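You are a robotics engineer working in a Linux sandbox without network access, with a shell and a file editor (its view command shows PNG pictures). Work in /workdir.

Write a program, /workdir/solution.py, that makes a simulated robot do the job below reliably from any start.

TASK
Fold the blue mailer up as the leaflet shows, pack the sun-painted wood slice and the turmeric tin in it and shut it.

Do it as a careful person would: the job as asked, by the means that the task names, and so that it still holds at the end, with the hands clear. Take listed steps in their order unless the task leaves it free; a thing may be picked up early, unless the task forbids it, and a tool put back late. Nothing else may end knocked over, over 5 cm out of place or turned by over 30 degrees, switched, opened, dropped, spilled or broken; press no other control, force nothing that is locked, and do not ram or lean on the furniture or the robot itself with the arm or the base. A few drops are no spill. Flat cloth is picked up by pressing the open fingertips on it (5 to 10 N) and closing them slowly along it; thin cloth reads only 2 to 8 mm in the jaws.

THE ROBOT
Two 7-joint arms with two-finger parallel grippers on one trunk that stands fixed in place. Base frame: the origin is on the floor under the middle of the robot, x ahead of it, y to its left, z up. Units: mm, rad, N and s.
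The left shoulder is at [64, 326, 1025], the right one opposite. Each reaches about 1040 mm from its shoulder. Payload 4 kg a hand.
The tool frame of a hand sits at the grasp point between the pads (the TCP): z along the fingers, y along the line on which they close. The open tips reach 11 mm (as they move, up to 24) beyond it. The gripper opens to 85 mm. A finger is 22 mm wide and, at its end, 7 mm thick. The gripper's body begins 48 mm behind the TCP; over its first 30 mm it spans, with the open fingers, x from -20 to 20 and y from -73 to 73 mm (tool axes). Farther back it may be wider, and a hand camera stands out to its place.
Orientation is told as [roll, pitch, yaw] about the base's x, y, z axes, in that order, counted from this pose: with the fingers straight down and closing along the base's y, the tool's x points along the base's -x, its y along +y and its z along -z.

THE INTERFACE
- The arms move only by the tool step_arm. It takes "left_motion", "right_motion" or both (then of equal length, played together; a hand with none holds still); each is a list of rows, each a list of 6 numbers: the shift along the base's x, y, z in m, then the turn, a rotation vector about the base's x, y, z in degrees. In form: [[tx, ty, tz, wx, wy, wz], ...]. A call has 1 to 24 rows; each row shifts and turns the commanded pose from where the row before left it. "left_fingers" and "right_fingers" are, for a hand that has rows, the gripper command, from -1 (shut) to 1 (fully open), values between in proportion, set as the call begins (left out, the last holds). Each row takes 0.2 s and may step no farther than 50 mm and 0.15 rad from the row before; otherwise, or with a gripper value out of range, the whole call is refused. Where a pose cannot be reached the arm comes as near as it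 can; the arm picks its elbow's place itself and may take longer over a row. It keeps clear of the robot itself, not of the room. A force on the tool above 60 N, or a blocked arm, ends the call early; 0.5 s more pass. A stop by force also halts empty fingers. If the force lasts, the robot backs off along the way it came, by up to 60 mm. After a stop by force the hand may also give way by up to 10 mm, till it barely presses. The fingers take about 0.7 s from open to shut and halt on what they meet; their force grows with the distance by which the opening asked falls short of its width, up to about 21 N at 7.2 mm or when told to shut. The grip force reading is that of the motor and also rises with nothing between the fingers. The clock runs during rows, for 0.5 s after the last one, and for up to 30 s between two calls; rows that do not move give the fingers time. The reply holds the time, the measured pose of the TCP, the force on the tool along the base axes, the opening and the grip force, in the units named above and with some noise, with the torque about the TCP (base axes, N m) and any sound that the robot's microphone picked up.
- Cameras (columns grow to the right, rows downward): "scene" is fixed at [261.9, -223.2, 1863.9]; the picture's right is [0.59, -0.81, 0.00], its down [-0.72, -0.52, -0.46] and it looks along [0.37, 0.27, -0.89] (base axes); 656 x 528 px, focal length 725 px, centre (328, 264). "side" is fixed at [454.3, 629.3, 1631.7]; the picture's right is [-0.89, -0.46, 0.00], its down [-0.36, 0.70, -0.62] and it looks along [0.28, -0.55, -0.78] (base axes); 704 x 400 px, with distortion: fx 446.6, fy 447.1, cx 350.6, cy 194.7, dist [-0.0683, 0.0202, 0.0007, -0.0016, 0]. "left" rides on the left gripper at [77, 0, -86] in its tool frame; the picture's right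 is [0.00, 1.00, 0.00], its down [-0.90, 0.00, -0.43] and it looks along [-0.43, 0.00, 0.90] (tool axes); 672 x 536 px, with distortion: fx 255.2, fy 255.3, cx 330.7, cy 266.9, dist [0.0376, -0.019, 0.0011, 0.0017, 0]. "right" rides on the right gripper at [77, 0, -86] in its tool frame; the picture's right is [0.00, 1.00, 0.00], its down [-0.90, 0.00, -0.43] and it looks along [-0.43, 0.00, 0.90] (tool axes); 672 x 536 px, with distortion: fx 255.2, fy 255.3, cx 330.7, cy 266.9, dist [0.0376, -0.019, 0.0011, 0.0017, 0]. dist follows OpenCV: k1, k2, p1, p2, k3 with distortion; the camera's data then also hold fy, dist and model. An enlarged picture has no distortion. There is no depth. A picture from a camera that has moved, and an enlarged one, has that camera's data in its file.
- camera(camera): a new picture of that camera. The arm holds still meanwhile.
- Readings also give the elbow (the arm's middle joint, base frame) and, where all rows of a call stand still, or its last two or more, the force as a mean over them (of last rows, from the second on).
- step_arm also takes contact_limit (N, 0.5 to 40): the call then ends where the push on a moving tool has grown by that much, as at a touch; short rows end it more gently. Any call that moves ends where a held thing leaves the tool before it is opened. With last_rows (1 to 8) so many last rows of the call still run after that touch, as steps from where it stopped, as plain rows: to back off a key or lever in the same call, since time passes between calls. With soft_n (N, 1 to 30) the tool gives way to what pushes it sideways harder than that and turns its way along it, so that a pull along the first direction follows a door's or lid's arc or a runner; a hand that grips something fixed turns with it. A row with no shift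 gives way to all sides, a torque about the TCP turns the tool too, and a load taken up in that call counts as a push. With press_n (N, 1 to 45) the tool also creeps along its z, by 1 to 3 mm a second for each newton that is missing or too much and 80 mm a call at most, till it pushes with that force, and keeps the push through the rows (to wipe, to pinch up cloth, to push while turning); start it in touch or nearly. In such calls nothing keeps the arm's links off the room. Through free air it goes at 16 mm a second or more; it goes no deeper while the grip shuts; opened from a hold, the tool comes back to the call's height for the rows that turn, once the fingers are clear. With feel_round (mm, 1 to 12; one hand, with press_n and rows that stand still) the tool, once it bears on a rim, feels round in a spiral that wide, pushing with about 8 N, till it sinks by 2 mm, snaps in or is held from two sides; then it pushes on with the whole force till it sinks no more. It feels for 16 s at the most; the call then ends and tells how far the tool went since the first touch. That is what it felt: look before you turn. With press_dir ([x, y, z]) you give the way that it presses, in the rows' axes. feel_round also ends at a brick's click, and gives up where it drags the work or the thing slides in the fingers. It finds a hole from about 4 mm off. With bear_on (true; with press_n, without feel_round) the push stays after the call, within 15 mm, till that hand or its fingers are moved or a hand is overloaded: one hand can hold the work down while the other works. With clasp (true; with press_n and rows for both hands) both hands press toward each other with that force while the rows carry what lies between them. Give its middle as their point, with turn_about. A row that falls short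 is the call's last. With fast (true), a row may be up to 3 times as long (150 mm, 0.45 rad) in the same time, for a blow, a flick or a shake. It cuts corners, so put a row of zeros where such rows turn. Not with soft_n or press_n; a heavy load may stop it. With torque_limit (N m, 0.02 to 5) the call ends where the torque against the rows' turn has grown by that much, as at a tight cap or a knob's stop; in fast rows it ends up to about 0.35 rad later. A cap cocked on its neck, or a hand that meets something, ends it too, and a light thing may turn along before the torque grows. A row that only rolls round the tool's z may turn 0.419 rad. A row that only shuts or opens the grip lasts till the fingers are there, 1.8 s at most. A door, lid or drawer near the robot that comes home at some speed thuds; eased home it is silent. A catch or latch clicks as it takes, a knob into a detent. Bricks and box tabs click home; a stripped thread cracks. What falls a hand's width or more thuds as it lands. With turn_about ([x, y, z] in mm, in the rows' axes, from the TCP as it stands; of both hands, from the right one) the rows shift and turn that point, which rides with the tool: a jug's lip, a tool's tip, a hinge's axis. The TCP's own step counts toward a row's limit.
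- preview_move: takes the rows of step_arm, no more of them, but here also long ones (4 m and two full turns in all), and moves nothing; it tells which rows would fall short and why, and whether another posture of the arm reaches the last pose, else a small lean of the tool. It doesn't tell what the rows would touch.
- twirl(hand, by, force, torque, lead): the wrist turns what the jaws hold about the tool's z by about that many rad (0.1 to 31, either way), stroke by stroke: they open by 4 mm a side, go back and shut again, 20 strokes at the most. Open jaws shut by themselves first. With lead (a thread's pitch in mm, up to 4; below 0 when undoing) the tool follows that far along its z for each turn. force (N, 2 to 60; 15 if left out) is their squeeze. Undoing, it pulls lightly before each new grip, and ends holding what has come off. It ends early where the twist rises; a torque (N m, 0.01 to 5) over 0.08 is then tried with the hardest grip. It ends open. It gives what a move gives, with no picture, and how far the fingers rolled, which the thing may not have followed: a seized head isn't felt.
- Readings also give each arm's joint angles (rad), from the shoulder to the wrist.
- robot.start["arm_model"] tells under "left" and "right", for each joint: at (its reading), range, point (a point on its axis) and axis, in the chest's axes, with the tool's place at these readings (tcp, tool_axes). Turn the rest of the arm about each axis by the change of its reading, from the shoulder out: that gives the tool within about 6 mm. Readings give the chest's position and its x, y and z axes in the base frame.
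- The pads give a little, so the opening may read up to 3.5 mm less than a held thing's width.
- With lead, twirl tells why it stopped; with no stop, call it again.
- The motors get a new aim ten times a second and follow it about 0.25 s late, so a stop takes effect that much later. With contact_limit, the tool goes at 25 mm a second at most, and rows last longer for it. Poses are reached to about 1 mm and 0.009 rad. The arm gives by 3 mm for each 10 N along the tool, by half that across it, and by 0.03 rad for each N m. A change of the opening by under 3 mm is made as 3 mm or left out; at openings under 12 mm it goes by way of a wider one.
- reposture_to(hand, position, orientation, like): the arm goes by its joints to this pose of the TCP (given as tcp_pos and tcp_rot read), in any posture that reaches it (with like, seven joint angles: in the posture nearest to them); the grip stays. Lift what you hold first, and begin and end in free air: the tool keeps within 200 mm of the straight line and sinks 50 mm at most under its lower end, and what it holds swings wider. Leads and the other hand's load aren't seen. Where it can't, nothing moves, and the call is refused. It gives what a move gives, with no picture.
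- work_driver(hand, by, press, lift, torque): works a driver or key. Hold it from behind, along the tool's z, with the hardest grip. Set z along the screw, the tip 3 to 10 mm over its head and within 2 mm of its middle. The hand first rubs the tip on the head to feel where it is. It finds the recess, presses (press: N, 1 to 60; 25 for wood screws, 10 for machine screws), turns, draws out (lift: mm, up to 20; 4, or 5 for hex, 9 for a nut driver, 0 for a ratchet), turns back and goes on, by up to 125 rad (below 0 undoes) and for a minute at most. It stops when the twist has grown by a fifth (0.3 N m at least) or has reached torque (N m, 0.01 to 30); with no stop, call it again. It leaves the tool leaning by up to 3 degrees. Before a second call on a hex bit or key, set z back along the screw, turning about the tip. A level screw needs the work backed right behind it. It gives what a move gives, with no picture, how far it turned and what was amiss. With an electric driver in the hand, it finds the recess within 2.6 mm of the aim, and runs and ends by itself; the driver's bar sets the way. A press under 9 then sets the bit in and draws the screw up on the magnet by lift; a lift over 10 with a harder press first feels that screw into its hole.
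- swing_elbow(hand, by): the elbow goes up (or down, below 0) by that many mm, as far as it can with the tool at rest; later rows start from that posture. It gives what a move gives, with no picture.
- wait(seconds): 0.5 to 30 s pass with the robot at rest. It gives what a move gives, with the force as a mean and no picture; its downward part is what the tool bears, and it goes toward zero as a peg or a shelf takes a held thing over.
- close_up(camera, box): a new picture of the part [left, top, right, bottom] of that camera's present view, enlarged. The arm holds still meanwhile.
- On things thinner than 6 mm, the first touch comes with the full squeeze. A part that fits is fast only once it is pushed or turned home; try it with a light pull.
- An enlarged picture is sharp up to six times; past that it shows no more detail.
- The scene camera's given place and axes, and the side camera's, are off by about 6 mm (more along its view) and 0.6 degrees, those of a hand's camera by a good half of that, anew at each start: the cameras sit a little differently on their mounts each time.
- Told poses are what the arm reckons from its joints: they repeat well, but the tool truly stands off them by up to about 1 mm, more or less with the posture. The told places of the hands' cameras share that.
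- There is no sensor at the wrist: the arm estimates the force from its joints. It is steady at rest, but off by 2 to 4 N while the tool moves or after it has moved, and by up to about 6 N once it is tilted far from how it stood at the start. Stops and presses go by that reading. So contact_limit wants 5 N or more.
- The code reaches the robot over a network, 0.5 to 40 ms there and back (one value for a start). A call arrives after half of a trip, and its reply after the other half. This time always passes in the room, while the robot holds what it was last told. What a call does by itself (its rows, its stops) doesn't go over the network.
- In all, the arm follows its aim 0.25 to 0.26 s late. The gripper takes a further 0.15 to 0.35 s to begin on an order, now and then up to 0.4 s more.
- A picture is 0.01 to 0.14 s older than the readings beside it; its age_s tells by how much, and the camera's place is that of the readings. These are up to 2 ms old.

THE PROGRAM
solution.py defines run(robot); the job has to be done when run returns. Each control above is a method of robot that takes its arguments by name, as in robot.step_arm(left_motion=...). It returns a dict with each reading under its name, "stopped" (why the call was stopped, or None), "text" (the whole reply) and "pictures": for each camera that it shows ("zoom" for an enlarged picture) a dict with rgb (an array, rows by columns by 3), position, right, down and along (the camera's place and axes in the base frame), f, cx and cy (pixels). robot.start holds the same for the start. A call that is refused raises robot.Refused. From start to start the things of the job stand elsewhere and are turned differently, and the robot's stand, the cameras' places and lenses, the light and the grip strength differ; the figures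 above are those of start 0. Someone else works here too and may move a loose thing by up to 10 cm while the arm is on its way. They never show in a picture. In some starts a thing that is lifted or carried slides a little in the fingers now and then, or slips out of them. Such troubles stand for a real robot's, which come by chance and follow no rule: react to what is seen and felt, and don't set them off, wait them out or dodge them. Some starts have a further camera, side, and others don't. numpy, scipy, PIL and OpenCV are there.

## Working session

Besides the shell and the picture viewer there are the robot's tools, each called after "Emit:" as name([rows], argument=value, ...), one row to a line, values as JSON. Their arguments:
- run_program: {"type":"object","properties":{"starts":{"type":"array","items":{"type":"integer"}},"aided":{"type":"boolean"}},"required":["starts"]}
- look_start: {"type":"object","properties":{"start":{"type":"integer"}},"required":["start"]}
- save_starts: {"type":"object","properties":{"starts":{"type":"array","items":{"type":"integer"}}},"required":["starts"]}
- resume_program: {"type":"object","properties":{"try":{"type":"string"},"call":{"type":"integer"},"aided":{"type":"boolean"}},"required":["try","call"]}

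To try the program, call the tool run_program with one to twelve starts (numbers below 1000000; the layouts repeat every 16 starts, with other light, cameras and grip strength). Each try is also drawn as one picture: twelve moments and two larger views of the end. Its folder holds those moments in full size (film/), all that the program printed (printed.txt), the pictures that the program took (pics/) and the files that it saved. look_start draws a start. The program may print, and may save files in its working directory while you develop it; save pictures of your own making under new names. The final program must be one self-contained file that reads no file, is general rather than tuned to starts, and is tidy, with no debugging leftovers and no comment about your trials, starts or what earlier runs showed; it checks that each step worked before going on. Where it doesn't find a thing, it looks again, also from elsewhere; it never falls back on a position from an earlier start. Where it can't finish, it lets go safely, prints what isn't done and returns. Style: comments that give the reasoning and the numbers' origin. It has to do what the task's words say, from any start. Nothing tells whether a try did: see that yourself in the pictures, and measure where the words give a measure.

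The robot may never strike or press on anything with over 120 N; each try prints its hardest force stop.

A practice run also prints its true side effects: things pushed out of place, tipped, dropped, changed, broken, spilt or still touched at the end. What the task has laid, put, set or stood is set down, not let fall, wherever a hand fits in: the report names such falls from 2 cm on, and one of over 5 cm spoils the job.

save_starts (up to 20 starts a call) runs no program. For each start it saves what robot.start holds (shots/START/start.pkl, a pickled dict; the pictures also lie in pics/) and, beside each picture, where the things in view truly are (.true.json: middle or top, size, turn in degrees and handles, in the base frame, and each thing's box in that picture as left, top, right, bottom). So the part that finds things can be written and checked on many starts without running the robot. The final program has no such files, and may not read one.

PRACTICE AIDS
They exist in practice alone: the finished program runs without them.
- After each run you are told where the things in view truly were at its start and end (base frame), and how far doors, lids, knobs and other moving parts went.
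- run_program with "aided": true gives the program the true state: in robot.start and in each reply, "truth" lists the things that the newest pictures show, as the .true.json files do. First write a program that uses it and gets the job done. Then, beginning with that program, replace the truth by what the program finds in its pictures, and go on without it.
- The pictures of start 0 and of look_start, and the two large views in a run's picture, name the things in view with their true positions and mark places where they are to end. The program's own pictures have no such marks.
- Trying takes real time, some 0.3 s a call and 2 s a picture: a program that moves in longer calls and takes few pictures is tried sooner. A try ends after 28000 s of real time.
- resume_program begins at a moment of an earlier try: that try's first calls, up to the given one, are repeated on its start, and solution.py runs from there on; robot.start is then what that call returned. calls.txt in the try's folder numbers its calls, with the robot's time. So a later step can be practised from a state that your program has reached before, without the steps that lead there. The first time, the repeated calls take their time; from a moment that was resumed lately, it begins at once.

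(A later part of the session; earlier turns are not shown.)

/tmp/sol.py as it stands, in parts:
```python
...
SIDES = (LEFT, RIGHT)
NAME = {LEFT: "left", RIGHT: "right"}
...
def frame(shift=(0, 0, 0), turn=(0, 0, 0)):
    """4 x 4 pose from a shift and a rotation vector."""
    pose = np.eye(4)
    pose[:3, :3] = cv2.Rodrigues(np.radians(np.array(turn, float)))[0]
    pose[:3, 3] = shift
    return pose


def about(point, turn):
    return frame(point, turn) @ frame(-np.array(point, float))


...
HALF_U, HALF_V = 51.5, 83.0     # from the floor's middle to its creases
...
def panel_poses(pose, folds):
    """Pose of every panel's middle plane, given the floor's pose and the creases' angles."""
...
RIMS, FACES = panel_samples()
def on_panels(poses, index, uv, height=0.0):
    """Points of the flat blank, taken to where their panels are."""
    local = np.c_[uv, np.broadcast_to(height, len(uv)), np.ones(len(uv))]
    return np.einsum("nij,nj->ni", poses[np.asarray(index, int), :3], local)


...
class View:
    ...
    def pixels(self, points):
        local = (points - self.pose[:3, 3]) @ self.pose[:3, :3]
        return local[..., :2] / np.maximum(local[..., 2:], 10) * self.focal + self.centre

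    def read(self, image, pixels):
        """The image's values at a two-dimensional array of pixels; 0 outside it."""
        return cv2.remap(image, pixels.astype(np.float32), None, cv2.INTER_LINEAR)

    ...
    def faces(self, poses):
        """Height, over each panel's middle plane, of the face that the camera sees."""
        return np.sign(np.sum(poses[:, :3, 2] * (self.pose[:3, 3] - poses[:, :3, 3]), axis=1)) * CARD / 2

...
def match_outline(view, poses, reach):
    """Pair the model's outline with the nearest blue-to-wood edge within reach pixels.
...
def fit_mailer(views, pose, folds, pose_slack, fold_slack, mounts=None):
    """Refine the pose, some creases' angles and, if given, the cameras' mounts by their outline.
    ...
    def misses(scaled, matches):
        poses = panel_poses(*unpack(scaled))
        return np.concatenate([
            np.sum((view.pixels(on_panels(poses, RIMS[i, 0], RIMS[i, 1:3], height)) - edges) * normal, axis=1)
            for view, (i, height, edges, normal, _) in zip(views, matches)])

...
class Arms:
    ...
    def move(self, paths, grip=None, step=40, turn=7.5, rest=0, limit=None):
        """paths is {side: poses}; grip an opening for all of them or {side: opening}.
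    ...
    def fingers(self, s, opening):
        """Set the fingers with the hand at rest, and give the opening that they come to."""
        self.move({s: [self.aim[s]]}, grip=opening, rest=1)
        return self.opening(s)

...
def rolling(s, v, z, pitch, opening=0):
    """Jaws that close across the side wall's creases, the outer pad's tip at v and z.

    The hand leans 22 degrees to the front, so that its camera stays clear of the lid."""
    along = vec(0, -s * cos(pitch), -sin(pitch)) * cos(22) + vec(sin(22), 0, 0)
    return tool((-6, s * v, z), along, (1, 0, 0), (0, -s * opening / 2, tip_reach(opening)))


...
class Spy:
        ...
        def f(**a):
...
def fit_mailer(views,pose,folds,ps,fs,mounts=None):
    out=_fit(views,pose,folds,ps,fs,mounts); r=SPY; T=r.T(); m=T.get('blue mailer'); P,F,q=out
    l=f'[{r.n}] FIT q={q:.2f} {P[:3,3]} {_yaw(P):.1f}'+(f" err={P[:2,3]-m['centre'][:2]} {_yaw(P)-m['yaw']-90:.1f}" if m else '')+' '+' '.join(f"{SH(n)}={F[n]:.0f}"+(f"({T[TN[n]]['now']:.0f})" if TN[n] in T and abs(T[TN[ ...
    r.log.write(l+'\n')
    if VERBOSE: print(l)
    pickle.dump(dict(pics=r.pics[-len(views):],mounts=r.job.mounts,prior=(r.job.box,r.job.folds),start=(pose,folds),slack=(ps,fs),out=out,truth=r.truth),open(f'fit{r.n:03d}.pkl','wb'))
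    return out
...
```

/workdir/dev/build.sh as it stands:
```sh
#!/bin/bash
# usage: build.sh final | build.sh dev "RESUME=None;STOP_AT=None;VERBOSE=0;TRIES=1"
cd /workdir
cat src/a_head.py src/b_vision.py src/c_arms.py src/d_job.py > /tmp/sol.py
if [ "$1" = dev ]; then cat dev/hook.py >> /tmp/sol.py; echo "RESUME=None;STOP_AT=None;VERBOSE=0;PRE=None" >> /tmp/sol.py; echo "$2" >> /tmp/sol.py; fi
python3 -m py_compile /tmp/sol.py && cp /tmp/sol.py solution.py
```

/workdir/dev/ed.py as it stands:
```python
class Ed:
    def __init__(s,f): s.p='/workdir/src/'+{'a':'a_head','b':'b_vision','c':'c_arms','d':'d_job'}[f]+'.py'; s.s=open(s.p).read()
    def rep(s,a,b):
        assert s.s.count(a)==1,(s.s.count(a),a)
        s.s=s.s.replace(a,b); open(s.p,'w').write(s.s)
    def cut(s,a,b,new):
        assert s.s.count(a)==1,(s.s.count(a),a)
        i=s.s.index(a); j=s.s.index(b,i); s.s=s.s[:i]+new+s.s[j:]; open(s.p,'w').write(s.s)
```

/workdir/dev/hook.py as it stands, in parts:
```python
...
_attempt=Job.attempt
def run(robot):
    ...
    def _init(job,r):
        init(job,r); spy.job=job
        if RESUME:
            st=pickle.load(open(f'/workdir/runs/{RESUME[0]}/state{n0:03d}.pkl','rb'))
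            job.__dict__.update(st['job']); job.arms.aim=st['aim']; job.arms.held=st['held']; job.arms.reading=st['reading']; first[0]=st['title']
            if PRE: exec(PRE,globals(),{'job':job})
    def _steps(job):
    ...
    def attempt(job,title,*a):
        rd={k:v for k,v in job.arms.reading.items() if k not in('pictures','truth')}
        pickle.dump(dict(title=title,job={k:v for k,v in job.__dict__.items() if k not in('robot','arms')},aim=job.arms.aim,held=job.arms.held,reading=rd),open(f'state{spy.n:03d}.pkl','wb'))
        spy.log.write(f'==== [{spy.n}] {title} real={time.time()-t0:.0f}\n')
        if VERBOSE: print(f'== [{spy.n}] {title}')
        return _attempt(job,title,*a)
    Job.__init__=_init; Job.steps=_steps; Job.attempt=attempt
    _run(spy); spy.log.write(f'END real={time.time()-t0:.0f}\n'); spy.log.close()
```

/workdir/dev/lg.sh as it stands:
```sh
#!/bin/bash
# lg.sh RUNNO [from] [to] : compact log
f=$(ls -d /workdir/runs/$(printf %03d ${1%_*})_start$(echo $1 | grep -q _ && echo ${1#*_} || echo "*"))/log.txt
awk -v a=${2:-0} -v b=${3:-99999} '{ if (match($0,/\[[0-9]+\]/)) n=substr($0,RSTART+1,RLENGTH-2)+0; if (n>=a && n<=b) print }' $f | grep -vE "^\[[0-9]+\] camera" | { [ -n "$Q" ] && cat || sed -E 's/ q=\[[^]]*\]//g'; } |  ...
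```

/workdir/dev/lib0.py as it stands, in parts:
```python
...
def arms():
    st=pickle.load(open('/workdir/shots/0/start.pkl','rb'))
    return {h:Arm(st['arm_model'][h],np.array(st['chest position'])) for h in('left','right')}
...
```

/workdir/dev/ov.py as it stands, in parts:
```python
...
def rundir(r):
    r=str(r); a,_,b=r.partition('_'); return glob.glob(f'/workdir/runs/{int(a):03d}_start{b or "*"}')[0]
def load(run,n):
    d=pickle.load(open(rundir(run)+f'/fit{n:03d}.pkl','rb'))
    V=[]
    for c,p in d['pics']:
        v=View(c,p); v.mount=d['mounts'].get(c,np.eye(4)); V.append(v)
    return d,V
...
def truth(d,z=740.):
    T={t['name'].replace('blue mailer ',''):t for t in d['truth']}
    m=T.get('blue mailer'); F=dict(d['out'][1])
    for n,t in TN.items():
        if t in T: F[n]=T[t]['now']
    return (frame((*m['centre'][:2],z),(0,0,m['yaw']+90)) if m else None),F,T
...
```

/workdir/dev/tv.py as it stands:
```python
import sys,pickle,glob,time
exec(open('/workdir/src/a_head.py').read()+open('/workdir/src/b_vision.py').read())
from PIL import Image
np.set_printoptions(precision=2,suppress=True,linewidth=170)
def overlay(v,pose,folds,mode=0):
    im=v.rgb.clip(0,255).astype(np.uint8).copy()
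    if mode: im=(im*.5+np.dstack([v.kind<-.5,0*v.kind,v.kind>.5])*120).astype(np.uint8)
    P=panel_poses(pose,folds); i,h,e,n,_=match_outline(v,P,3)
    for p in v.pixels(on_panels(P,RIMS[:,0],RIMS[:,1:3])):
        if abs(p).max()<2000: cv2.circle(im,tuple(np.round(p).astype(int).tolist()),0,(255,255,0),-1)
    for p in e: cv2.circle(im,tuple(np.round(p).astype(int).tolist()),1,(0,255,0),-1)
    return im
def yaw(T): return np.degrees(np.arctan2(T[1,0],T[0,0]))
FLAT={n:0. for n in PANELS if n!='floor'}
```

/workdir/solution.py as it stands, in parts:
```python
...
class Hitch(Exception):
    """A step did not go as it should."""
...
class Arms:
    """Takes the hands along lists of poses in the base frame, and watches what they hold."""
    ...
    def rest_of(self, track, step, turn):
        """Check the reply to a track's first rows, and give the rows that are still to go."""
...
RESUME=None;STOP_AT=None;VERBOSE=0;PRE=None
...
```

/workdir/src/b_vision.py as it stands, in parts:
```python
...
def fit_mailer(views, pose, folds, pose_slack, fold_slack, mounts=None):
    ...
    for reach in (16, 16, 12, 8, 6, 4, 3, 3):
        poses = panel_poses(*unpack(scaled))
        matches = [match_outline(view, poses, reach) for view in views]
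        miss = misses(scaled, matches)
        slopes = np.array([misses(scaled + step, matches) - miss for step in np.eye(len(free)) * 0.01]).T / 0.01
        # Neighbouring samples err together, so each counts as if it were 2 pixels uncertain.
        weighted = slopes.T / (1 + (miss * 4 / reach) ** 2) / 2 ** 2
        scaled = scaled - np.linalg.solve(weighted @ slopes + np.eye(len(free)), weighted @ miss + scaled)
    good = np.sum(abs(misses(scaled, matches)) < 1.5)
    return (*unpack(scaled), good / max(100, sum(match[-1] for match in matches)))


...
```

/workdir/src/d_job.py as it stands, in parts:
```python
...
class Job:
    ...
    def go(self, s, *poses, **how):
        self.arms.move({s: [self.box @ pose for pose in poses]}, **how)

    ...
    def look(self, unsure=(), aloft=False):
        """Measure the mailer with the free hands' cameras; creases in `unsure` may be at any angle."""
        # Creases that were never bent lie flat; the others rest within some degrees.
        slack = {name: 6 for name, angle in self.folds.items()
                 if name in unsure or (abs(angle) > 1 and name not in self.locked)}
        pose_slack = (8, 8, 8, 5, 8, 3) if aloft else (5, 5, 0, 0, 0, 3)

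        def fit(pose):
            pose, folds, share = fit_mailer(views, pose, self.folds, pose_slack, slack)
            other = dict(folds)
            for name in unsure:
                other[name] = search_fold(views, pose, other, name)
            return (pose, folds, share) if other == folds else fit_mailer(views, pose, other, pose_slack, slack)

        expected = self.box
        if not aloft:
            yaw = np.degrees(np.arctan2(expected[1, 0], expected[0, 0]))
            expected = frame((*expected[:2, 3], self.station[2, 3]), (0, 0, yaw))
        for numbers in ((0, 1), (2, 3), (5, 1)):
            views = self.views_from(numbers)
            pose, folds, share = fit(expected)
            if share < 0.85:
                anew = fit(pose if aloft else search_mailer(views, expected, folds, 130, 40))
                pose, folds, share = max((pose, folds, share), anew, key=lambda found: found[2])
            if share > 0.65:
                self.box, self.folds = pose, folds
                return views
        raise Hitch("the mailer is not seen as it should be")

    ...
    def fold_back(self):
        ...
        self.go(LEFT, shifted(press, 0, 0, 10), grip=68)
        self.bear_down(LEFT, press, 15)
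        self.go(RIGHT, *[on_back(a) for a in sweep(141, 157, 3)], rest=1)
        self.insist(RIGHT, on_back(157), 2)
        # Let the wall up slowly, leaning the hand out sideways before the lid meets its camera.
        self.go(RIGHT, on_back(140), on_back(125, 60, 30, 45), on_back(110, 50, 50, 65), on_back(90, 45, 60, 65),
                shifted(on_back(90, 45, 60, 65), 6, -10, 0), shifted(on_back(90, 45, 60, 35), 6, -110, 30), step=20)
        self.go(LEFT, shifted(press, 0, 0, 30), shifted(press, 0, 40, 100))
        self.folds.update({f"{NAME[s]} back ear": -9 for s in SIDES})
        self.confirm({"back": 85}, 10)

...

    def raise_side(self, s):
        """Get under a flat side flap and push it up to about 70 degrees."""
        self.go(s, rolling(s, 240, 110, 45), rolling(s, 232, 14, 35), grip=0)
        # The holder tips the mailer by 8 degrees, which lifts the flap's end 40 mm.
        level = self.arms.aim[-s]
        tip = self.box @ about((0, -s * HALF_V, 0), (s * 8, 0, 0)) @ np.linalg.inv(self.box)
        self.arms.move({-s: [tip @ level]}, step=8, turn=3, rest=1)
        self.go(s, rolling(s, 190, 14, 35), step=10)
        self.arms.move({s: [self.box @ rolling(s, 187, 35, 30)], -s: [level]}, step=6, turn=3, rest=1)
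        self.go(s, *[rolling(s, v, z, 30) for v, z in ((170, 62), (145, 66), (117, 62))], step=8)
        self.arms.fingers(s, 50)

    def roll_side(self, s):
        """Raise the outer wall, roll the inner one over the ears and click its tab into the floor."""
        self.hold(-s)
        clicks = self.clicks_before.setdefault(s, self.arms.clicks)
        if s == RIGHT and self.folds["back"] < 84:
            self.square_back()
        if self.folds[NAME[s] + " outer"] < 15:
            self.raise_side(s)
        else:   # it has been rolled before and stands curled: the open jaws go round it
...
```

```bash
cd /workdir && cat > dev/ov2.py <<'E'
import sys
args=sys.argv[1:]; sys.argv=['x']
exec(open('/workdir/dev/ov.py').read())
def detail(v,pose,folds,Z=3):
    P=panel_poses(pose,folds); i,h,e,n,shown=match_outline(v,P,3)
    pts=v.pixels(on_panels(P,RIMS[:,0],RIMS[:,1:3],v.faces(P)[RIMS[:,0].astype(int)]))
    x0,y0=np.clip(pts.min(0)-15,0,None).astype(int); x1,y1=np.minimum(pts.max(0)+15,(672,536)).astype(int)
    im=cv2.resize(v.rgb.clip(0,255).astype(np.uint8)[y0:y1,x0:x1],None,fx=Z,fy=Z,interpolation=cv2.INTER_CUBIC)
    q=lambda p:tuple(np.round((p-(x0,y0)+.5)*Z).astype(int).tolist())
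    miss=np.sum((pts[i]-e)*n,axis=1)
    for p in pts: cv2.circle(im,q(p),0,(255,255,0),-1)
    for p,m in zip(pts[i],miss): cv2.circle(im,q(p),2,(0,255,0) if abs(m)<1.5 else (255,0,0),-1)
    print(v.camera,'shown',shown,'found',len(i),'good',(abs(miss)<1.5).sum())
    return im
def sheet(ims):
    H=max(i.shape[0] for i in ims); return np.hstack([np.pad(i,((0,H-i.shape[0]),(0,4),(0,0))) for i in ims])
if args:
    d,V=load(args[0],int(args[1])); P,F=(truth(d,d['out'][0][2,3])[:2] if args[2:] else d['out'][:2])
    Image.fromarray(sheet([detail(v,P,F) for v in V[-2:]])).save('/workdir/pics/m.png')
E
python3 dev/ov2.py 39_12 378; grep -h "raise_side:10[89][0-9] . d=.*tilt" runs/03[89]*/log.txt | sed -E 's/.*raise_side:([0-9]+) (.).*box=([^ ]*).*/\1 \2 \3/' | tr '\n' ';'
```

```text
right shown 172 found 152 good 91
right shown 208 found 162 good 129
1091 l 582,2,0,tilt8;1092 r 582,2,0,tilt8;1091 r 582,0,0,tilt8;1092 l 582,0,0,tilt8;1091 l 581,2,0,tilt8;1092 r 581,2,0,tilt8;1091 r 582,0,0,tilt8;1092 l 581,0,0,tilt8;1091 l 580,0,0,tilt8;1092 r 581,0,0,tilt8;1091 r 582,-1,0,tilt8;1092 l 583,-2,0,tilt8;1093 l 582,0,0,tilt1;1091 l 582,1,0,tilt8;1092 r 582,1,0,tilt8;1093 l 583,0,1,tilt1;1095 r 583,0,1,tilt1;1091 r 580,-1,0,tilt8;1092 l 580,-1,0,tilt8;1093 l 581,1,0,tilt1;1091 l 580,1,0,tilt8;1092 r 581,1,0,tilt8;1091 r 582,0,0,tilt8;1092 l 581,0,0,tilt8;1093 l 583,0,0,tilt1;1091 l 580,1,0,tilt8;1092 r 580,1,0,tilt8;1091 r 581,-1,0,tilt8;1092 l 581,-1,0,tilt8;1096 l 580,0,0,tilt8;1097 r 580,0,0,tilt8;1096 r 581,-2,0,tilt8;1097 l 580,-2,0,tilt8;1096 l 582,1,0,tilt8;1097 r 581,1,0,tilt8;1096 r 582,-2,0,tilt8;1097 l 582,-2,0,tilt8;1096 l 581,2,0,tilt8;1097 r 581,2,0,tilt8;1096 r 581,-1,0,tilt8;1097 l 582,-1,0,tilt8;1096 l 581,1,0,tilt8;1097 r 581,1,0,tilt8;1098 l 581,-1,0,tilt1;1096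 r 580,-3,1,tilt2;1097 l 582,-11,0,tilt1;1096 r 580,-1,0,tilt8;1097 l 580,-1,0,tilt8;1096 r 580,-1,0,tilt8;1097 l 580,-1,0,tilt8;1096 l 581,1,0,tilt8;1097 r 581,1,0,tilt8;1096 r 582,-1,0,tilt7;1097 l 583,-2,0,tilt7;1096 l 581,2,0,tilt8;1097 r 581,2,0,tilt8;1096 r 581,0,0,tilt8;1097 l 581,0,0,tilt8;1098 l 581,1,0,tilt1;1096 l 581,0,0,tilt8;1097 r 581,0,0,tilt8;1098 l 581,-2,0,tilt1;1099 r 581,-1,0,tilt1;1096 r 581,-2,0,tilt8;1097 l 581,-2,0,tilt8;1098 l 581,0,0,tilt1;1099 l 581,-1,0,tilt1;1096 l 581,1,0,tilt8;1097 r 581,1,0,tilt8;1096 r 580,-1,0,tilt8;1097 l 580,-1,0,tilt8;
```

View /workdir/pics/m.png

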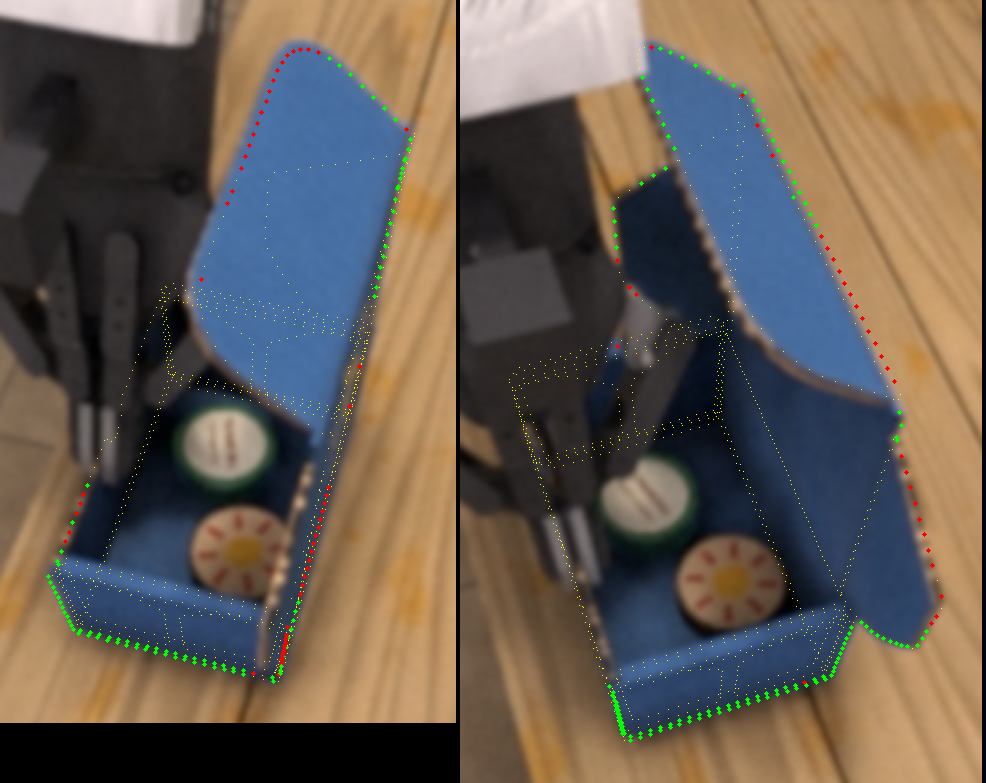

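```bash
cd /workdir && cat > /tmp/e.py <<'E'
exec(open('/workdir/dev/ed.py').read())
b=Ed('b')
b.rep('''    good = np.sum(abs(misses(scaled, matches)) < 1.5)
''','''    # The card's thickness alone blurs a fold's outline by about 2 pixels.
    good = np.sum(abs(misses(scaled, matches)) < 2.5)
''')
E
python3 /tmp/e.py; cat > dev/refit.py <<'E'
import sys
args=sys.argv[1:]; sys.argv=['x']
exec(open('/workdir/dev/ov.py').read())
from multiprocessing import Pool
def one(f):
    r=f.split('/')[-2]; run=r[:3]+'_'+r[9:]; n=int(f[-7:-4])
    d,V=load(run,n)
    if len(V)>4 or d['slack'][0][2]: return None
    P0,F0=d['prior']; ps,fs=d['slack']; fs=dict(fs)
    F0=dict(F0); F0.update({k:d['out'][1][k] for k in fs})
    if F0['back']>30: fs['lid']=6
    P0=frame((*P0[:2,3],d['out'][0][2,3]),(0,0,yaw(P0)))
    P,F,q=fit_mailer(V,P0,F0,ps,fs); Pt,Ft,T=truth(d)
    if Pt is None: return None
    return run,n,round(d['out'][2],2),round(q,2),(P-Pt)[:2,3].round(1),round(yaw(P)-yaw(Pt),1),{k:(round(F[k]),round(Ft[k])) for k in('lid','tuck') if k in fs}
fs=[f for a in args for f in sorted(glob.glob(rundir(a)+'/fit*.pkl'))]
with Pool(8) as p:
    for o in p.map(one,fs):
        if o: print(*o)
E
nproc; OMP_NUM_THREADS=1 python3 dev/refit.py 39_12 39_15 | tail -52
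```

```text
2
039_12 70 0.98 1.0 [0.9 0.5] -0.2 {}
039_12 107 0.94 0.97 [0.6 1.4] -0.4 {'lid': (1, 1)}
039_12 117 0.87 0.93 [-0.1 -0. ] 0.1 {'lid': (0, 1)}
039_12 131 0.88 0.99 [-0.1  0.1] 0.1 {'lid': (0, 1)}
039_12 145 0.92 0.95 [0.6 0.8] -0.1 {'lid': (-1, 0)}
039_12 154 0.95 0.99 [0.2 1. ] 0.1 {'lid': (-1, 0)}
039_12 164 0.9 0.93 [0.7 1.4] -0.2 {'lid': (-1, 0)}
039_12 178 0.92 0.94 [0.5 1.3] -0.2 {'lid': (-1, 0)}
039_12 192 0.94 0.96 [0.7 0.8] -0.4 {'lid': (0, 0)}
039_12 219 0.78 0.81 [0.7 1.1] -0.6 {'lid': (0, 1)}
039_12 228 0.67 0.84 [-0.   0.7] -0.4 {'lid': (-1, 0)}
039_12 238 0.73 0.85 [ 0.6 -0.3] -0.5 {'lid': (-1, 1)}
039_12 262 0.7 0.91 [1.2 0.3] -0.5 {'lid': (1, 1)}
039_12 271 0.75 0.91 [1.3 0.9] -0.3 {'lid': (0, 0)}
039_12 290 0.74 0.9 [1.2 0.9] -0.2 {'lid': (0, 0)}
039_12 296 0.75 0.91 [1.4 1. ] -0.3 {'lid': (0, 0)}
039_12 315 0.74 0.91 [1.5 1. ] -0.2 {'lid': (0, 0)}
039_12 325 0.84 0.89 [-0.2  0.4] -0.4 {'lid': (0, 0)}
039_12 341 0.64 0.94 [0.7 0.3] -0.2 {'lid': (2, 2), 'tuck': (55, 60)}
039_12 345 0.66 0.86 [1.4 0.4] 0.3 {'lid': (2, 2), 'tuck': (57, 57)}
039_12 359 0.73 0.95 [1.3 0.3] -0.3 {'lid': (3, 1), 'tuck': (55, 60)}
039_12 368 0.67 0.89 [0.4 0.9] -0.4 {'lid': (3, 0), 'tuck': (54, 56)}
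039_12 378 0.58 0.84 [0.7 1.1] -0.4 {'lid': (2, 1), 'tuck': (55, 59)}
039_12 382 0.58 0.84 [ 0.8 -0. ] -0.9 {'lid': (2, 1), 'tuck': (60, 61)}
039_12 386 0.59 0.85 [ 0.5 -0. ] -0.4 {'lid': (2, 1), 'tuck': (56, 59)}
039_12 400 0.74 0.93 [0.9 0.5] -0.3 {'lid': (0, 0), 'tuck': (49, 49)}
039_12 410 0.79 0.81 [-0.3  1.6] 0.3 {'lid': (0, -1), 'tuck': (51, 49)}
039_12 424 0.72 0.86 [0.3 1.2] 0.0 {'lid': (3, 1), 'tuck': (48, 53)}
039_12 433 0.69 0.9 [0.7 1.4] 0.0 {'lid': (3, 0), 'tuck': (48, 49)}
039_12 448 0.84 0.99 [0.5 0.6] -0.1 {'lid': (87, 87), 'tuck': (88, 88)}
039_15 31 0.98 1.0 [-0.3  1.2] 0.3 {}
039_15 43 0.98 1.0 [-0.2  0.2] 0.2 {}
039_15 70 0.97 1.0 [-0.1  0.6] 0.4 {}
039_15 108 0.95 0.98 [-0.8  1. ] 0.1 {'lid': (0, 1)}
039_15 118 0.91 0.97 [-1.   0.4] 0.2 {'lid': (0, 1)}
039_15 132 0.87 0.94 [-0.4  0.2] 0.3 {'lid': (0, 1)}
039_15 146 0.93 0.98 [-0.6  0.8] 0.3 {'lid': (0, 0)}
039_15 155 0.95 0.99 [0.  0.6] 0.5 {'lid': (-1, 0)}
039_15 165 0.91 0.96 [-0.1  1. ] 0.4 {'lid': (-1, 0)}
039_15 179 0.91 0.95 [-0.5  1. ] 0.4 {'lid': (-1, 0)}
039_15 193 0.95 0.99 [-0.7  1. ] 0.3 {'lid': (0, 0)}
039_15 220 0.82 0.86 [-0.8  0.5] -0.0 {'lid': (0, 0)}
039_15 229 0.68 0.86 [-0.6  0.8] 0.1 {'lid': (-1, 0)}
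039_15 239 0.71 0.9 [-0.4  1.3] 0.3 {'lid': (-1, 0)}
039_15 266 0.58 0.83 [-0.8  1.9] 0.2 {'lid': (0, 0)}
039_15 270 0.82 0.87 [-0.2  0.3] 0.6 {'lid': (0, 0)}
039_15 284 0.8 0.87 [-0.4 -0. ] -0.5 {'lid': (0, 0)}
039_15 294 0.8 0.87 [-0.6 -0.2] 0.0 {'lid': (0, 0)}
039_15 321 0.74 0.92 [-1.   0.7] 0.1 {'lid': (0, 0)}
039_15 335 0.83 0.91 [-0.3 -0.1] 0.3 {'lid': (0, 0)}
039_15 345 0.85 0.92 [-0.5  0. ] 0.4 {'lid': (0, 0)}
039_15 372 0.82 0.94 [-0.5  1. ] 0.2 {'lid': (0, 0)}
```

```bash
cd /workdir && cat > /tmp/e.py <<'E'
exec(open('/workdir/dev/ed.py').read())
d=Ed('d')
d.rep('''        slack = {name: 6 for name, angle in self.folds.items()
                 if name in unsure or (abs(angle) > 1 and name not in self.locked)}
''','''        slack = {name: 6 for name, angle in self.folds.items()
                 if name in unsure or (angle != 0 and name not in self.locked)}
''')
d.rep('if share > 0.65:','if share > 0.7:')
d.rep('''        self.folds.update({f"{NAME[s]} back ear": -9 for s in SIDES})
''','''        self.folds.update({f"{NAME[s]} back ear": -9 for s in SIDES}, lid=1)
''')
d.cut('''    def raise_side(self, s):''','''    def roll_side(self, s):''','''    def raise_side(self, s):
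        """Get under a side flap that lies on the table and push it up to about 60 degrees."""
        # A flap whose inner wall stands up ends at that wall's crease.
        curled = self.folds[NAME[s] + " top"] + self.folds[NAME[s] + " inner"] > 45
        under, arc = (134, ((122, 45), (108, 52))) if curled else (190, ((170, 62), (145, 66), (117, 62)))
        self.go(s, rolling(s, 240, 110, 45), rolling(s, 232, 14, 35), grip=0)
        # The holder tips the mailer by 8 degrees, which lifts the flap's end 40 mm.
        level = self.arms.aim[-s]
        tip = self.box @ about((0, -s * HALF_V, 0), (s * 8, 0, 0)) @ np.linalg.inv(self.box)
        self.arms.move({-s: [tip @ level]}, step=8, turn=3, rest=1)
        # Should the mailer have sagged in the holder's grip, the finger meets the flap's edge.
        self.go(s, rolling(s, under, 14, 35), step=5, limit=7)
        self.arms.move({s: [self.box @ rolling(s, under - 3, 35, 30)], -s: [level]}, step=6, turn=3, rest=1)
        self.go(s, *[rolling(s, v, z, 30) for v, z in arc], step=8)
        self.arms.fingers(s, 50)

''')
E
python3 /tmp/e.py; grep -n "====\|roll_side:\|withdraw" runs/039_start15/log.txt | sed -n '/rolling the left/,$p' | head -3; ls runs/039_start15/state*; sed -n 283,286p runs/039_start15/calls.txt | cut -c1-150
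```

```text
260:==== [220] rolling the left side real=1220
290:[246] 386s roll_side:1114 l d=[ 0.1 -0.4 -0.1] F=[2 2 0] w=49.6 q=[ 2.  -0.8 -0.2  1. ] | box=582,0,0 li=140 
291:[247] 389s roll_side:1115 l d=[-0.3  0.1 -0.7] F=[0 2 1] w=50.0 q=[ 1.7 -1.8 -0.9  1.5] | box=582,1,0 li=73 
runs/039_start15/state000.pkl
runs/039_start15/state014.pkl
runs/039_start15/state025.pkl
runs/039_start15/state070.pkl
runs/039_start15/state108.pkl
runs/039_start15/state132.pkl
runs/039_start15/state146.pkl
runs/039_start15/state179.pkl
runs/039_start15/state193.pkl
runs/039_start15/state220.pkl
283 452.4 s camera
284 452.4 s camera
285 454.7 s step_arm
286 456.4 s step_arm
```

```bash
cd /workdir && python3 - <<'E'
import re,glob
for d in sorted(glob.glob('runs/03[789]_start*')):
    L=open(d+'/log.txt').read().split('\n'); last=None; out=[]; lt={}
    for l in L:
        m=re.match(r'\[(\d+)\] \d+s (\w+):',l)
        if not m: continue
        b=re.search(r'box=(-?\d+),(-?\d+),(-?\d+)',l)
        if b:
            b=[int(x) for x in b.groups()]
            if last and max(abs(x-y) for x,y in zip(b,last))>4 and m[2] not in('fold_back','hold'): out.append(f'{m[1]}:{m[2]}:{[x-y for x,y in zip(b,last)]}')
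            last=b
        for t in re.finditer(r'(slice|c tin)=\[\s*(-?\d+)\s+(-?\d+)\s+(-?\d+)',l):
            p=[int(x) for x in t.groups()[1:]]; q=lt.get(t[1])
            if q and m[2] not in('pack','park','shut','hold') and max(abs(x-y) for x,y in zip(p,q))>4: out.append(f'{m[1]}:{m[2]}:{t[1]}{[x-y for x,y in zip(p,q)]}')
            lt[t[1]]=p
        if 'STOP' in l and m[2] in('pack','park'): out.append(f'{m[1]}:{m[2]}:STOP')
    print(d[5:],' '.join(out).replace(', ',',')[:330])
E
cat runs/03[789]*/printed.txt | grep -v "^The mailer is" | sort | uniq -c | cut -c1-150
```

```text
037_start1 17:pick_up:slice[-20,60,0] 19:pick_up:slice[-2,6,0] 46:slide_to_edge:[-29,20,0] 71:fold_front:[-8,2,-1]
037_start2 32:slide_to_edge:[-59,-70,14] 57:fold_front:[-8,2,-1] 114:fold_flap:[3,-13,-9] 116:fold_flap:[-5,-4,-2] 117:fold_flap:[0,10,6] 184:fold_flap:[3,15,10] 186:fold_flap:[-1,5,0] 189:fold_flap:[-2,-8,-5] 223:fold_flap:[4,14,9] 224:fold_flap:[-1,1,-5]
037_start3 32:slide_to_edge:[-47,-39,9] 57:fold_front:[-9,1,-1] 215:pick_up:slice[-62,-16,0] 217:pick_up:slice[-21,-5,0] 243:pack:STOP
037_start4 42:slide_to_edge:[-34,6,-8] 63:fold_front:[6,-1,0] 67:fold_front:[-6,2,-1] 124:fold_flap:[3,-14,-7] 127:fold_flap:[-3,8,4] 194:fold_flap:[4,15,7] 197:fold_flap:[-3,-15,-7]
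037_start5 42:slide_to_edge:[-48,-17,16] 63:fold_front:[5,0,0] 67:fold_front:[-8,1,-1] 156:fold_flap:[3,14,8] 157:fold_flap:[-3,-14,-8] 230:pack:STOP 371:fold_flap:slice[-5,-2,0] 372:fold_flap:slice[5,2,8] 376:fold_flap:[-8,8,-5] 376:fold_flap:slice[-10,6,-7] 376:fold_flap:c tin[-5,7,-4]
037_start6 
038_start10 32:slide_to_edge:[-30,-31,-5] 57:fold_front:[-7,2,0]
038_start11 42:slide_to_edge:[-41,17,13] 67:fold_front:[-7,3,0]
038_start6 32:slide_to_edge:[-52,43,31] 57:fold_front:[-8,2,-1]
038_start7 42:slide_to_edge:[-58,59,-30]
038_start8 42:slide_to_edge:[-46,28,5] 67:fold_front:[-8,1,0]
038_start9 32:slide_to_edge:[-56,-8,-33] 57:fold_front:[-7,2,0] 74:withdraw:[-22,-30,3]
039_start12 35:slide_to_edge:[-57,54,-16] 63:fold_front:[-9,2,-1]
039_start13 45:slide_to_edge:[-34,-35,-5] 73:fold_front:[-8,1,0]
039_start14 35:slide_to_edge:[-43,5,-4] 63:fold_front:[-7,3,-1] 274:pick_up:slice[-6,-60,0]
039_start15 35:slide_to_edge:[-65,20,-6] 63:fold_front:[-7,2,-1] 242:raise_side:[2,-8,-1] 243:raise_side:[1,5,0] 244:raise_side:[-1,5,1]
039_start16 35:slide_to_edge:[-52,-9,0] 63:fold_front:[-6,2,0]
039_start17 45:slide_to_edge:[-33,21,1] 73:fold_front:[-10,1,-1]
039_start18 35:slide_to_edge:[-58,-69,13] 62:fold_front:[-5,1,-1]
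039_start19 35:slide_to_edge:[-51,-39,10] 63:fold_front:[-8,2,-1] 274:pick_up:slice[47,25,0] 276:pick_up:slice[26,13,0]
      1 Not done: finding the mailer and the things, making room round the blank, folding the front wall, folding the back wall, folding the left ears
      1 Not done: folding the right ears, rolling the right side, rolling the left side, packing the wood slice, packing the turmeric tin, folding the
      3 Not done: folding the tuck flap, folding the left wing, folding the right wing, shutting the lid.
      1 Not done: rolling the left side, packing the wood slice, packing the turmeric tin, folding the tuck flap, folding the left wing, folding the r
     12 The left hand draws back no further: a pose is out of reach.
      3 While finding the mailer and the things: the table's edge is not seen.
      1 While folding the back wall: a pose is out of reach.
      2 While folding the left ears: a flap and its wall were squeezed to 0.0 mm.
      4 While folding the right ears: a flap and its wall were squeezed to 0.0 mm.
      1 While folding the right wing: a flap and its wall were squeezed to 28.9 mm.
      1 While folding the right wing: the mailer is not seen as it should be.
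     11 While folding the tuck flap: a pose is out of reach.
      1 While packing the turmeric tin: the right hand lost its hold.
      1 While packing the wood slice: the left hand lost its hold.
      1 While rolling the left side: the left outer crease rests at -2 degrees.
      1 While rolling the left side: the left outer crease rests at -6 degrees.
      1 While rolling the left side: the left outer crease rests at 3 degrees.
```

```bash
cd /workdir && python3 - <<'E'
p='dev/hook.py'; s=open(p).read()
s=s.replace("""            st=pickle.load(open(f'/workdir/runs/{RESUME[0]}/state{n0:03d}.pkl','rb'))
            job.__dict__.update(st['job']); job.arms.aim=st['aim']; job.arms.held=st['held']; job.arms.reading=st['reading']; first[0]=st['title']
""","""            st=pickle.load(open(f'/workdir/runs/{RESUME[0]}/state{RESUME[-1]:03d}.pkl','rb'))
            job.__dict__.update(st['job']); first[0]=st['title']; job.arms.clicks=st.get('clicks',0)
            if len(RESUME)==2: job.arms.aim=st['aim']; job.arms.held=st['held']; job.arms.reading=st['reading']
""")
s=s.replace("held=job.arms.held,reading=rd)","held=job.arms.held,reading=rd,clicks=job.arms.clicks)")
s=s.replace("""        return _attempt(job,title,*a)
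""","""        n=[v for k,v in INJECT.items() if k in title]
        bomb[0]=int(rng.integers(n[0][1],n[0][2])) if n and rng.random()<n[0][0] else -1
        return _attempt(job,title,*a)
    bomb=[-1]; rng=np.random.default_rng(zlib.crc32(np.asarray(robot.start['pictures']['scene']['rgb']).tobytes())); rest_of=Arms.rest_of
    def _rest_of(arms,*a):
        out=rest_of(arms,*a); bomb[0]-=1
        if bomb[0]==0: spy.log.write(f'[{spy.n}] INJECT\\n'); raise Hitch(f'INJECTED {spy.n}')
        return out
    Arms.rest_of=_rest_of
""")
open(p,'w').write(s)
E
sed -i 's/PRE=None"/PRE=None;INJECT={}"/' dev/build.sh; dev/build.sh dev "TRIES=3;RESUME=('039_start15',278,220);PRE='job.look(unsure=side_creases(LEFT))'"; tail -3 solution.py
```

```text
    _run(spy); spy.log.write(f'END real={time.time()-t0:.0f}\n'); spy.log.close()
RESUME=None;STOP_AT=None;VERBOSE=0;PRE=None;INJECT={}
TRIES=3;RESUME=('039_start15',278,220);PRE='job.look(unsure=side_creases(LEFT))'
```

Emit:
resume_program(try="039_start15", call=278, aided=true)

```text
start 15: the program crashed; ended at 448 s after 0 calls; force stops 0; side effects: none; picture: runs/040_start15/film.png
truly, at the start (base frame, mm): blue mailer middle [633.0, -19.0, 741.0], turned -83.0 degrees; sun-painted wood slice middle [713.0, 345.0, 748.0], turned -82.0 degrees; blue mailer inside top [637.0, -18.0, 743.0], turned -83.0 degrees; turmeric tin middle [657.0, -342.0, 748.0], turned -128.0 degrees; blue mailer left inner wall middle [611.0, 158.0, 741.0], turned to -0.0 degrees (shut 90.0, open 0.0); blue mailer left front ear middle [541.0, 73.0, 741.0], turned to -0.0 degrees (shut 90.0, open 0.0); blue mailer left wall top middle [615.0, 126.0, 741.0], turned to -0.0 degrees (shut 90.0, open 0.0); blue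 mailer left outer wall middle [619.0, 94.0, 741.0], turned to -0.0 degrees (shut 90.0, open 0.0); blue mailer right front ear middle [567.0, -130.0, 741.0], turned to -0.0 degrees (shut 90.0, open 0.0); blue mailer left back ear middle [699.0, 93.0, 741.0], turned to 0.0 degrees (shut 90.0, open 0.0); blue mailer right inner wall middle [655.0, -195.0, 741.0], turned to -0.0 degrees (shut 90.0, open 0.0); blue mailer front wall middle [553.0, -29.0, 741.0], turned to 0.0 degrees (shut 90.0, open 0.0); blue mailer right wall top middle [651.0, -163.0, 741.0], turned to -0.0 degrees (shut 90.0, open 0.0); blue mailer right outer wall middle [647.0, -131.0, 741.0], turned to -0.0 degrees (shut 90.0, open 0.0); blue mailer back wall middle [714.0, -8.0, 741.0], turned to -0.0 degrees (shut 90.0, open 0.0); blue mailer left lid wing middle [781.0, 94.0, 741.0], turned to 0.0 degrees (shut 90.0, open 0.0)
truly, at the end (base frame, mm): blue mailer middle [580.0, 3.0, 741.0], turned -89.0 degrees; sun-painted wood slice middle [713.0, 345.0, 748.0], turned -82.0 degrees; blue mailer inside top [584.0, 3.0, 743.0], turned -89.0 degrees; turmeric tin middle [744.0, -371.0, 748.0], turned -130.0 degrees; blue mailer left inner wall middle [579.0, 159.0, 770.0], turned to 72.9 degrees (shut 90.0, open 0.0); blue mailer left lid wing middle [632.0, 97.0, 851.0], turned to 0.2 degrees (shut 90.0, open 0.0); blue mailer right lid wing middle [634.0, -90.0, 851.0], turned to 1.2 degrees (shut 90.0, open 0.0); blue mailer left wall top middle [579.0, 149.0, 742.0], turned to 1.2 degrees (shut 90.0, open 0.0); blue mailer right wall top middle [581.0, -77.0, 800.0], turned to 93.8 degrees (shut 90.0, open 0.0); blue mailer left outer wall middle [579.0, 116.0, 742.0], turned to 0.8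 degrees (shut 90.0, open 0.0); blue mailer left front ear middle [550.0, 82.0, 770.0], turned to 90.3 degrees (shut 90.0, open 0.0); blue mailer right outer wall middle [581.0, -81.0, 771.0], turned to 89.5 degrees (shut 90.0, open 0.0); blue mailer right front ear middle [552.0, -78.0, 770.0], turned to 89.4 degrees (shut 90.0, open 0.0); blue mailer left back ear middle [609.0, 83.0, 770.0], turned to 89.2 degrees (shut 90.0, open 0.0); blue mailer tuck flap middle [634.0, 3.0, 926.0], turned to -0.0 degrees (shut 90.0, open 0.0); blue mailer right inner wall middle [581.0, -74.0, 771.0], turned to 85.5 degrees (shut 90.0, open 0.0)
truly, parts that move: blue mailer left inner wall turns from 90 (shut) to 0 (open) degrees: -0 at the start, -0 to 139.8 on the way, 72.9 at the end; blue mailer left front ear turns from 90 (shut) to 0 (open) degrees: -0 at the start, -34.6 to 172 on the way, 90.3 at the end; blue mailer left wall top turns from 90 (shut) to 0 (open) degrees: -0 at the start, -0.1 to 14.7 on the way, 1.2 at the end; blue mailer left outer wall turns from 90 (shut) to 0 (open) degrees: -0 at the start, -1.1 to 8.1 on the way, 0.8 at the end; blue mailer right front ear turns from 90 (shut) to 0 (open) degrees: -0 at the start, -34.6 to 172 on the way, 89.4 at the end; blue mailer left back ear turns from 90 (shut) to 0 (open) degrees: 0 at the start, -31.1 to 172 on the way, 89.2 at the end; blue mailer right inner wall turns from 90 (shut) to 0 (open) degrees: -0 at the start, -0 to 108.6 on the way, 85.5 at the end; blue mailer front wall turns from 90 (shut) to 0 (open) degrees: 0 at the start, 0 to 151.1 on the way, 90 at the end
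Traceback (most recent call last):
  File "solution.py", line 1324, in run
    bomb=[-1]; rng=np.random.default_rng(zlib.crc32(np.asarray(robot.start['pictures']['scene']['rgb']).tobytes())); rest_of=Arms.rest_of
                                                               ~~~~~~~~~~~~~~~~~~~~~~~^^^^^^^^^
KeyError: 'scene'
```

```bash
cd /workdir && sed -i "s/zlib.crc32(np.asarray(robot.start\['pictures'\]\['scene'\]\['rgb'\]).tobytes())/0 if RESUME else zlib.crc32(np.asarray(robot.start['pictures']['scene']['rgb']).tobytes())/" dev/hook.py && dev/build.sh dev "TRIES=3;RESUME=('039_start15',278,220);PRE='job.look(unsure=side_creases(LEFT))'"
```

```text
(no output)
```

Emit:
resume_program(try="039_start15", call=278, aided=true)

```text
start 15: the program ran to its end; ended at 701 s after 149 calls; force stops 0; side effects: none; picture: runs/041_start15/film.png
truly, at the start (base frame, mm): blue mailer middle [633.0, -19.0, 741.0], turned -83.0 degrees; sun-painted wood slice middle [713.0, 345.0, 748.0], turned -82.0 degrees; blue mailer inside top [637.0, -18.0, 743.0], turned -83.0 degrees; turmeric tin middle [657.0, -342.0, 748.0], turned -128.0 degrees; blue mailer left inner wall middle [611.0, 158.0, 741.0], turned to -0.0 degrees (shut 90.0, open 0.0); blue mailer left front ear middle [541.0, 73.0, 741.0], turned to -0.0 degrees (shut 90.0, open 0.0); blue mailer left wall top middle [615.0, 126.0, 741.0], turned to -0.0 degrees (shut 90.0, open 0.0); blue mailer left outer wall middle [619.0, 94.0, 741.0], turned to -0.0 degrees (shut 90.0, open 0.0); blue mailer right front ear middle [567.0, -130.0, 741.0], turned to -0.0 degrees (shut 90.0, open 0.0); blue mailer left back ear middle [699.0, 93.0, 741.0], turned to 0.0 degrees (shut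 90.0, open 0.0); blue mailer right inner wall middle [655.0, -195.0, 741.0], turned to -0.0 degrees (shut 90.0, open 0.0); blue mailer front wall middle [553.0, -29.0, 741.0], turned to 0.0 degrees (shut 90.0, open 0.0); blue mailer right wall top middle [651.0, -163.0, 741.0], turned to -0.0 degrees (shut 90.0, open 0.0); blue mailer right outer wall middle [647.0, -131.0, 741.0], turned to -0.0 degrees (shut 90.0, open 0.0); blue mailer back wall middle [714.0, -8.0, 741.0], turned to -0.0 degrees (shut 90.0, open 0.0); blue mailer left lid wing middle [781.0, 94.0, 741.0], turned to 0.0 degrees (shut 90.0, open 0.0)
truly, at the end (base frame, mm): blue mailer middle [580.0, 1.0, 741.0], turned -89.0 degrees; sun-painted wood slice middle [713.0, 345.0, 748.0], turned -82.0 degrees; blue mailer inside top [584.0, 1.0, 743.0], turned -89.0 degrees; turmeric tin middle [744.0, -371.0, 748.0], turned -130.0 degrees; blue mailer left lid wing middle [631.0, 95.0, 851.0], turned to 0.1 degrees (shut 90.0, open 0.0); blue mailer right lid wing middle [633.0, -92.0, 851.0], turned to 1.0 degrees (shut 90.0, open 0.0); blue mailer left wall top middle [579.0, 129.0, 784.0], turned to 34.5 degrees (shut 90.0, open 0.0); blue mailer left inner wall middle [579.0, 104.0, 799.0], turned to 79.5 degrees (shut 90.0, open 0.0); blue mailer right wall top middle [581.0, -80.0, 800.0], turned to 93.3 degrees (shut 90.0, open 0.0); blue mailer left outer wall middle [579.0, 106.0, 761.0], turned to 40.9 degrees (shut 90.0, open 0.0); blue mailer right outer wall middle [581.0, -83.0, 771.0], turned to 89.5 degrees (shut 90.0, open 0.0); blue mailer left front ear middle [550.0, 80.0, 769.0], turned to 90.8 degrees (shut 90.0, open 0.0); blue mailer right inner wall middle [581.0, -76.0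, 771.0], turned to 86.0 degrees (shut 90.0, open 0.0); blue mailer left back ear middle [609.0, 81.0, 770.0], turned to 89.5 degrees (shut 90.0, open 0.0); blue mailer right back ear middle [610.0, -79.0, 770.0], turned to 89.4 degrees (shut 90.0, open 0.0); blue mailer tuck flap middle [633.0, 1.0, 926.0], turned to -0.0 degrees (shut 90.0, open 0.0)
truly, parts that move: blue mailer left inner wall turns from 90 (shut) to 0 (open) degrees: -0 at the start, -0 to 138.9 on the way, 79.5 at the end; blue mailer left front ear turns from 90 (shut) to 0 (open) degrees: -0 at the start, -0 to 93 on the way, 90.8 at the end; blue mailer left wall top turns from 90 (shut) to 0 (open) degrees: -0 at the start, -0 to 61.1 on the way, 34.5 at the end; blue mailer left outer wall turns from 90 (shut) to 0 (open) degrees: -0 at the start, -0 to 90.5 on the way, 40.9 at the end; blue mailer right front ear turns from 90 (shut) to 0 (open) degrees: -0 at the start, -0 to 89.4 on the way, 89.4 at the end; blue mailer left back ear turns from 90 (shut) to 0 (open) degrees: 0 at the start, 0 to 93.4 on the way, 89.5 at the end; blue mailer right inner wall turns from 90 (shut) to 0 (open) degrees: -0 at the start, -0 to 86 on the way, 86 at the end; blue mailer front wall turns from 90 (shut) to 0 (open) degrees: 0 at the start, 0 to 90.3 on the way, 90.3 at the end
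While rolling the left side: the left outer crease rests at 39 degrees.
While rolling the left side: the left outer crease rests at 39 degrees.
While rolling the left side: the left outer crease rests at 39 degrees.
Not done: rolling the left side, packing the wood slice, packing the turmeric tin, folding the tuck flap, folding the left wing, folding the right wing, shutting the lid.
```

```bash
cd /workdir && W=150 dev/lg.sh 41_15 278 340 | grep -vE "stand_by|straighten|pinch|withdraw" | sed -E 's/box=5[78][0-9],-?[0-9],-?[01] //' | head -60
```

```text
[284] FIT q=0.79 [580.4 2.9 740.5] 0.6 err=[0.4 -0.1] -0.4 lfe=86(90) lbe=85(89) lo=7(1) lt=5(1) li=4(73)
[284] FIT q=0.80 [580.4 2.6 740.5] 0.7 err=[0.4 -0.4] -0.3 lfe=85(90) lbe=84(89) lo=-3(1) lt=26(1) li=28(73)
[284] FIT q=0.79 [580.4 2.9 740.5] 0.6 err=[0.4 -0.1] -0.4 lfe=86(90) lbe=85(89) lo=7(1) lt=5(1) li=4(73)
[284] FIT q=0.80 [580.4 2.6 740.5] 0.7 err=[0.4 -0.4] -0.3 lfe=85(90) lbe=84(89) lo=-3(1) lt=27(1) li=29(73)
==== [284] rolling the left side real=16
[289] hold:1044 r d=[0.9 0.1 0.3] F=[0 2 3] w=3.2 | 
[290] hold:1046 r d=[0. 0.7 0.5] F=[1 2 4] w=2.9 | 
[294] FIT q=0.69 [579.8 2.3 740.5] 0.4 err=[-0.2 0.3] 0.4 lfe=84(90) lbe=84(89) lo=2 lt=27 li=29
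[294] FIT q=0.69 [579.8 2.3 740.5] 0.4 err=[-0.2 0.3] 0.4 lfe=84(90) lbe=84(89) lo=2 lt=27 li=29
[298] FIT q=0.91 [580.7 2.3 740.5] 0.7 err=[0.7 0.3] 0.7 lfe=84(90) lbe=84(89) lo=-0 lt=34 li=40
[299] raise_side:1096 l d=[0.3 -0. -1.1] F=[0 2 0] w=0.0 | 
[300] raise_side:1100 r d=[0.3 0.1 0.1] F=[2 1 1] w=2.9 | box=580,0,0,tilt7 
[301] raise_side:1102 l d=[2.2 0.7 -0.4] F=[0 2 -3] w=0.0 | box=581,0,0,tilt8 lo=5 
[302] raise_side:1103 l d=[1.7 0.3 -1.3] F=[2 1 -1] w=0.0 r d=[0. 0.8 1.4] F=[0 1 9] w=3.2 | box=581,3,0,tilt1 lo=42 
[303] raise_side:1104 l d=[1.1 0.7 -1.2] F=[2 3 0] w=0.0 | box=581,3,0,tilt1 lo=69 
[304] raise_side:1105 l d=[1.5 0.1 -0.6] F=[1 2 1] w=50.0 | box=580,2,0,tilt1 lo=71 
[305] roll_side:1119 l d=[1.2 0.6 -1.2] F=[1 4 -1] w=50.4 | lo=88 lt=2 
[306] roll_side:1120 l d=[0.9 0.2 -0.9] F=[1 2 0] w=50.4 | lt=6 li=117 
[307] roll_side:1122 l d=[0.9 0.5 -0.6] F=[1 1 2] w=37.2 | li=134 
[308] roll_side:1122 l d=[1.5 -0.5 0.9] F=[1 -2 3] w=28.3 | lo=90 lt=15 li=139 
[309] roll_side:1125 l d=[1. -0.8 1.1] F=[1 0 6] w=28.9 | lt=18 li=137 
[310] roll_side:1126 l d=[1. 0.6 -1.6] F=[1 3 1] w=9.1 | lt=58 li=122 
[311] roll_side:1128 l d=[0.6 0.4 -0.1] F=[1 2 3] w=9.1 | lt=60 li=119 
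[312] roll_side:1128 l d=[0.8 0.2 -0.6] F=[1 4 1] w=9.1 | 
[313] roll_side:1128 l d=[0.8 0.3 -0.3] F=[2 2 4] w=9.1 | 
[314] roll_side:1131 l d=[1.1 -0.5 -0.7] F=[0 0 -2] w=26.4 | lt=50 
[315] roll_side:1134 l d=[1.2 0.2 -0.4] F=[1 1 0] w=26.0 | lo=52 lt=32 li=80 
[316] roll_side:1135 l d=[0.6 0.3 -1.3] F=[2 1 1] w=0.0 | lo=39 li=85 
[317] roll_side:1137 l d=[1.4 -0.2 8.] F=[-3 4 17] w=0.0 | lo=37 lt=34 li=91 
[318] roll_side:1137 l d=[1.4 -0.4 11.9] F=[-3 4 23] w=0.0 | lbe=92 
[319] roll_side:1140 l d=[0.1 0.2 -0.6] F=[1 0 0] w=0.0 | 
[325] FIT q=0.56 [579.8 1.5 740.5] 0.4 err=[-0.2 0.5] 0.4 lfe=84(91) lbe=84(90) lo=88(41) lt=90 li=90(80)
[325] FIT q=0.73 [579.8 1.5 740.5] 0.4 err=[-0.2 0.5] 0.4 lfe=83(91) lbe=84(90) lo=39 lt=91 li=90(80)
[325] FIT q=0.56 [579.8 1.4 740.5] 0.4 err=[-0.2 0.4] 0.4 lfe=84(91) lbe=84(90) lo=88(41) lt=90 li=90(80)
[325] FIT q=0.74 [579.8 1.5 740.5] 0.4 err=[-0.2 0.5] 0.4 lfe=83(91) lbe=84(90) lo=39 lt=91 li=90(80)
[339] FIT q=0.88 [579.6 2.2 740.5] 0.4 err=[-0.4 1.2] 0.4 lfe=82(91) lbe=84(90) lo=38 lt=51(34) li=68(80)
[339] FIT q=0.88 [579.6 1.9 740.5] 0.4 err=[-0.4 0.9] 0.4 lfe=81(91) lbe=84(90) lo=38 lt=46(34) li=66(80)
```

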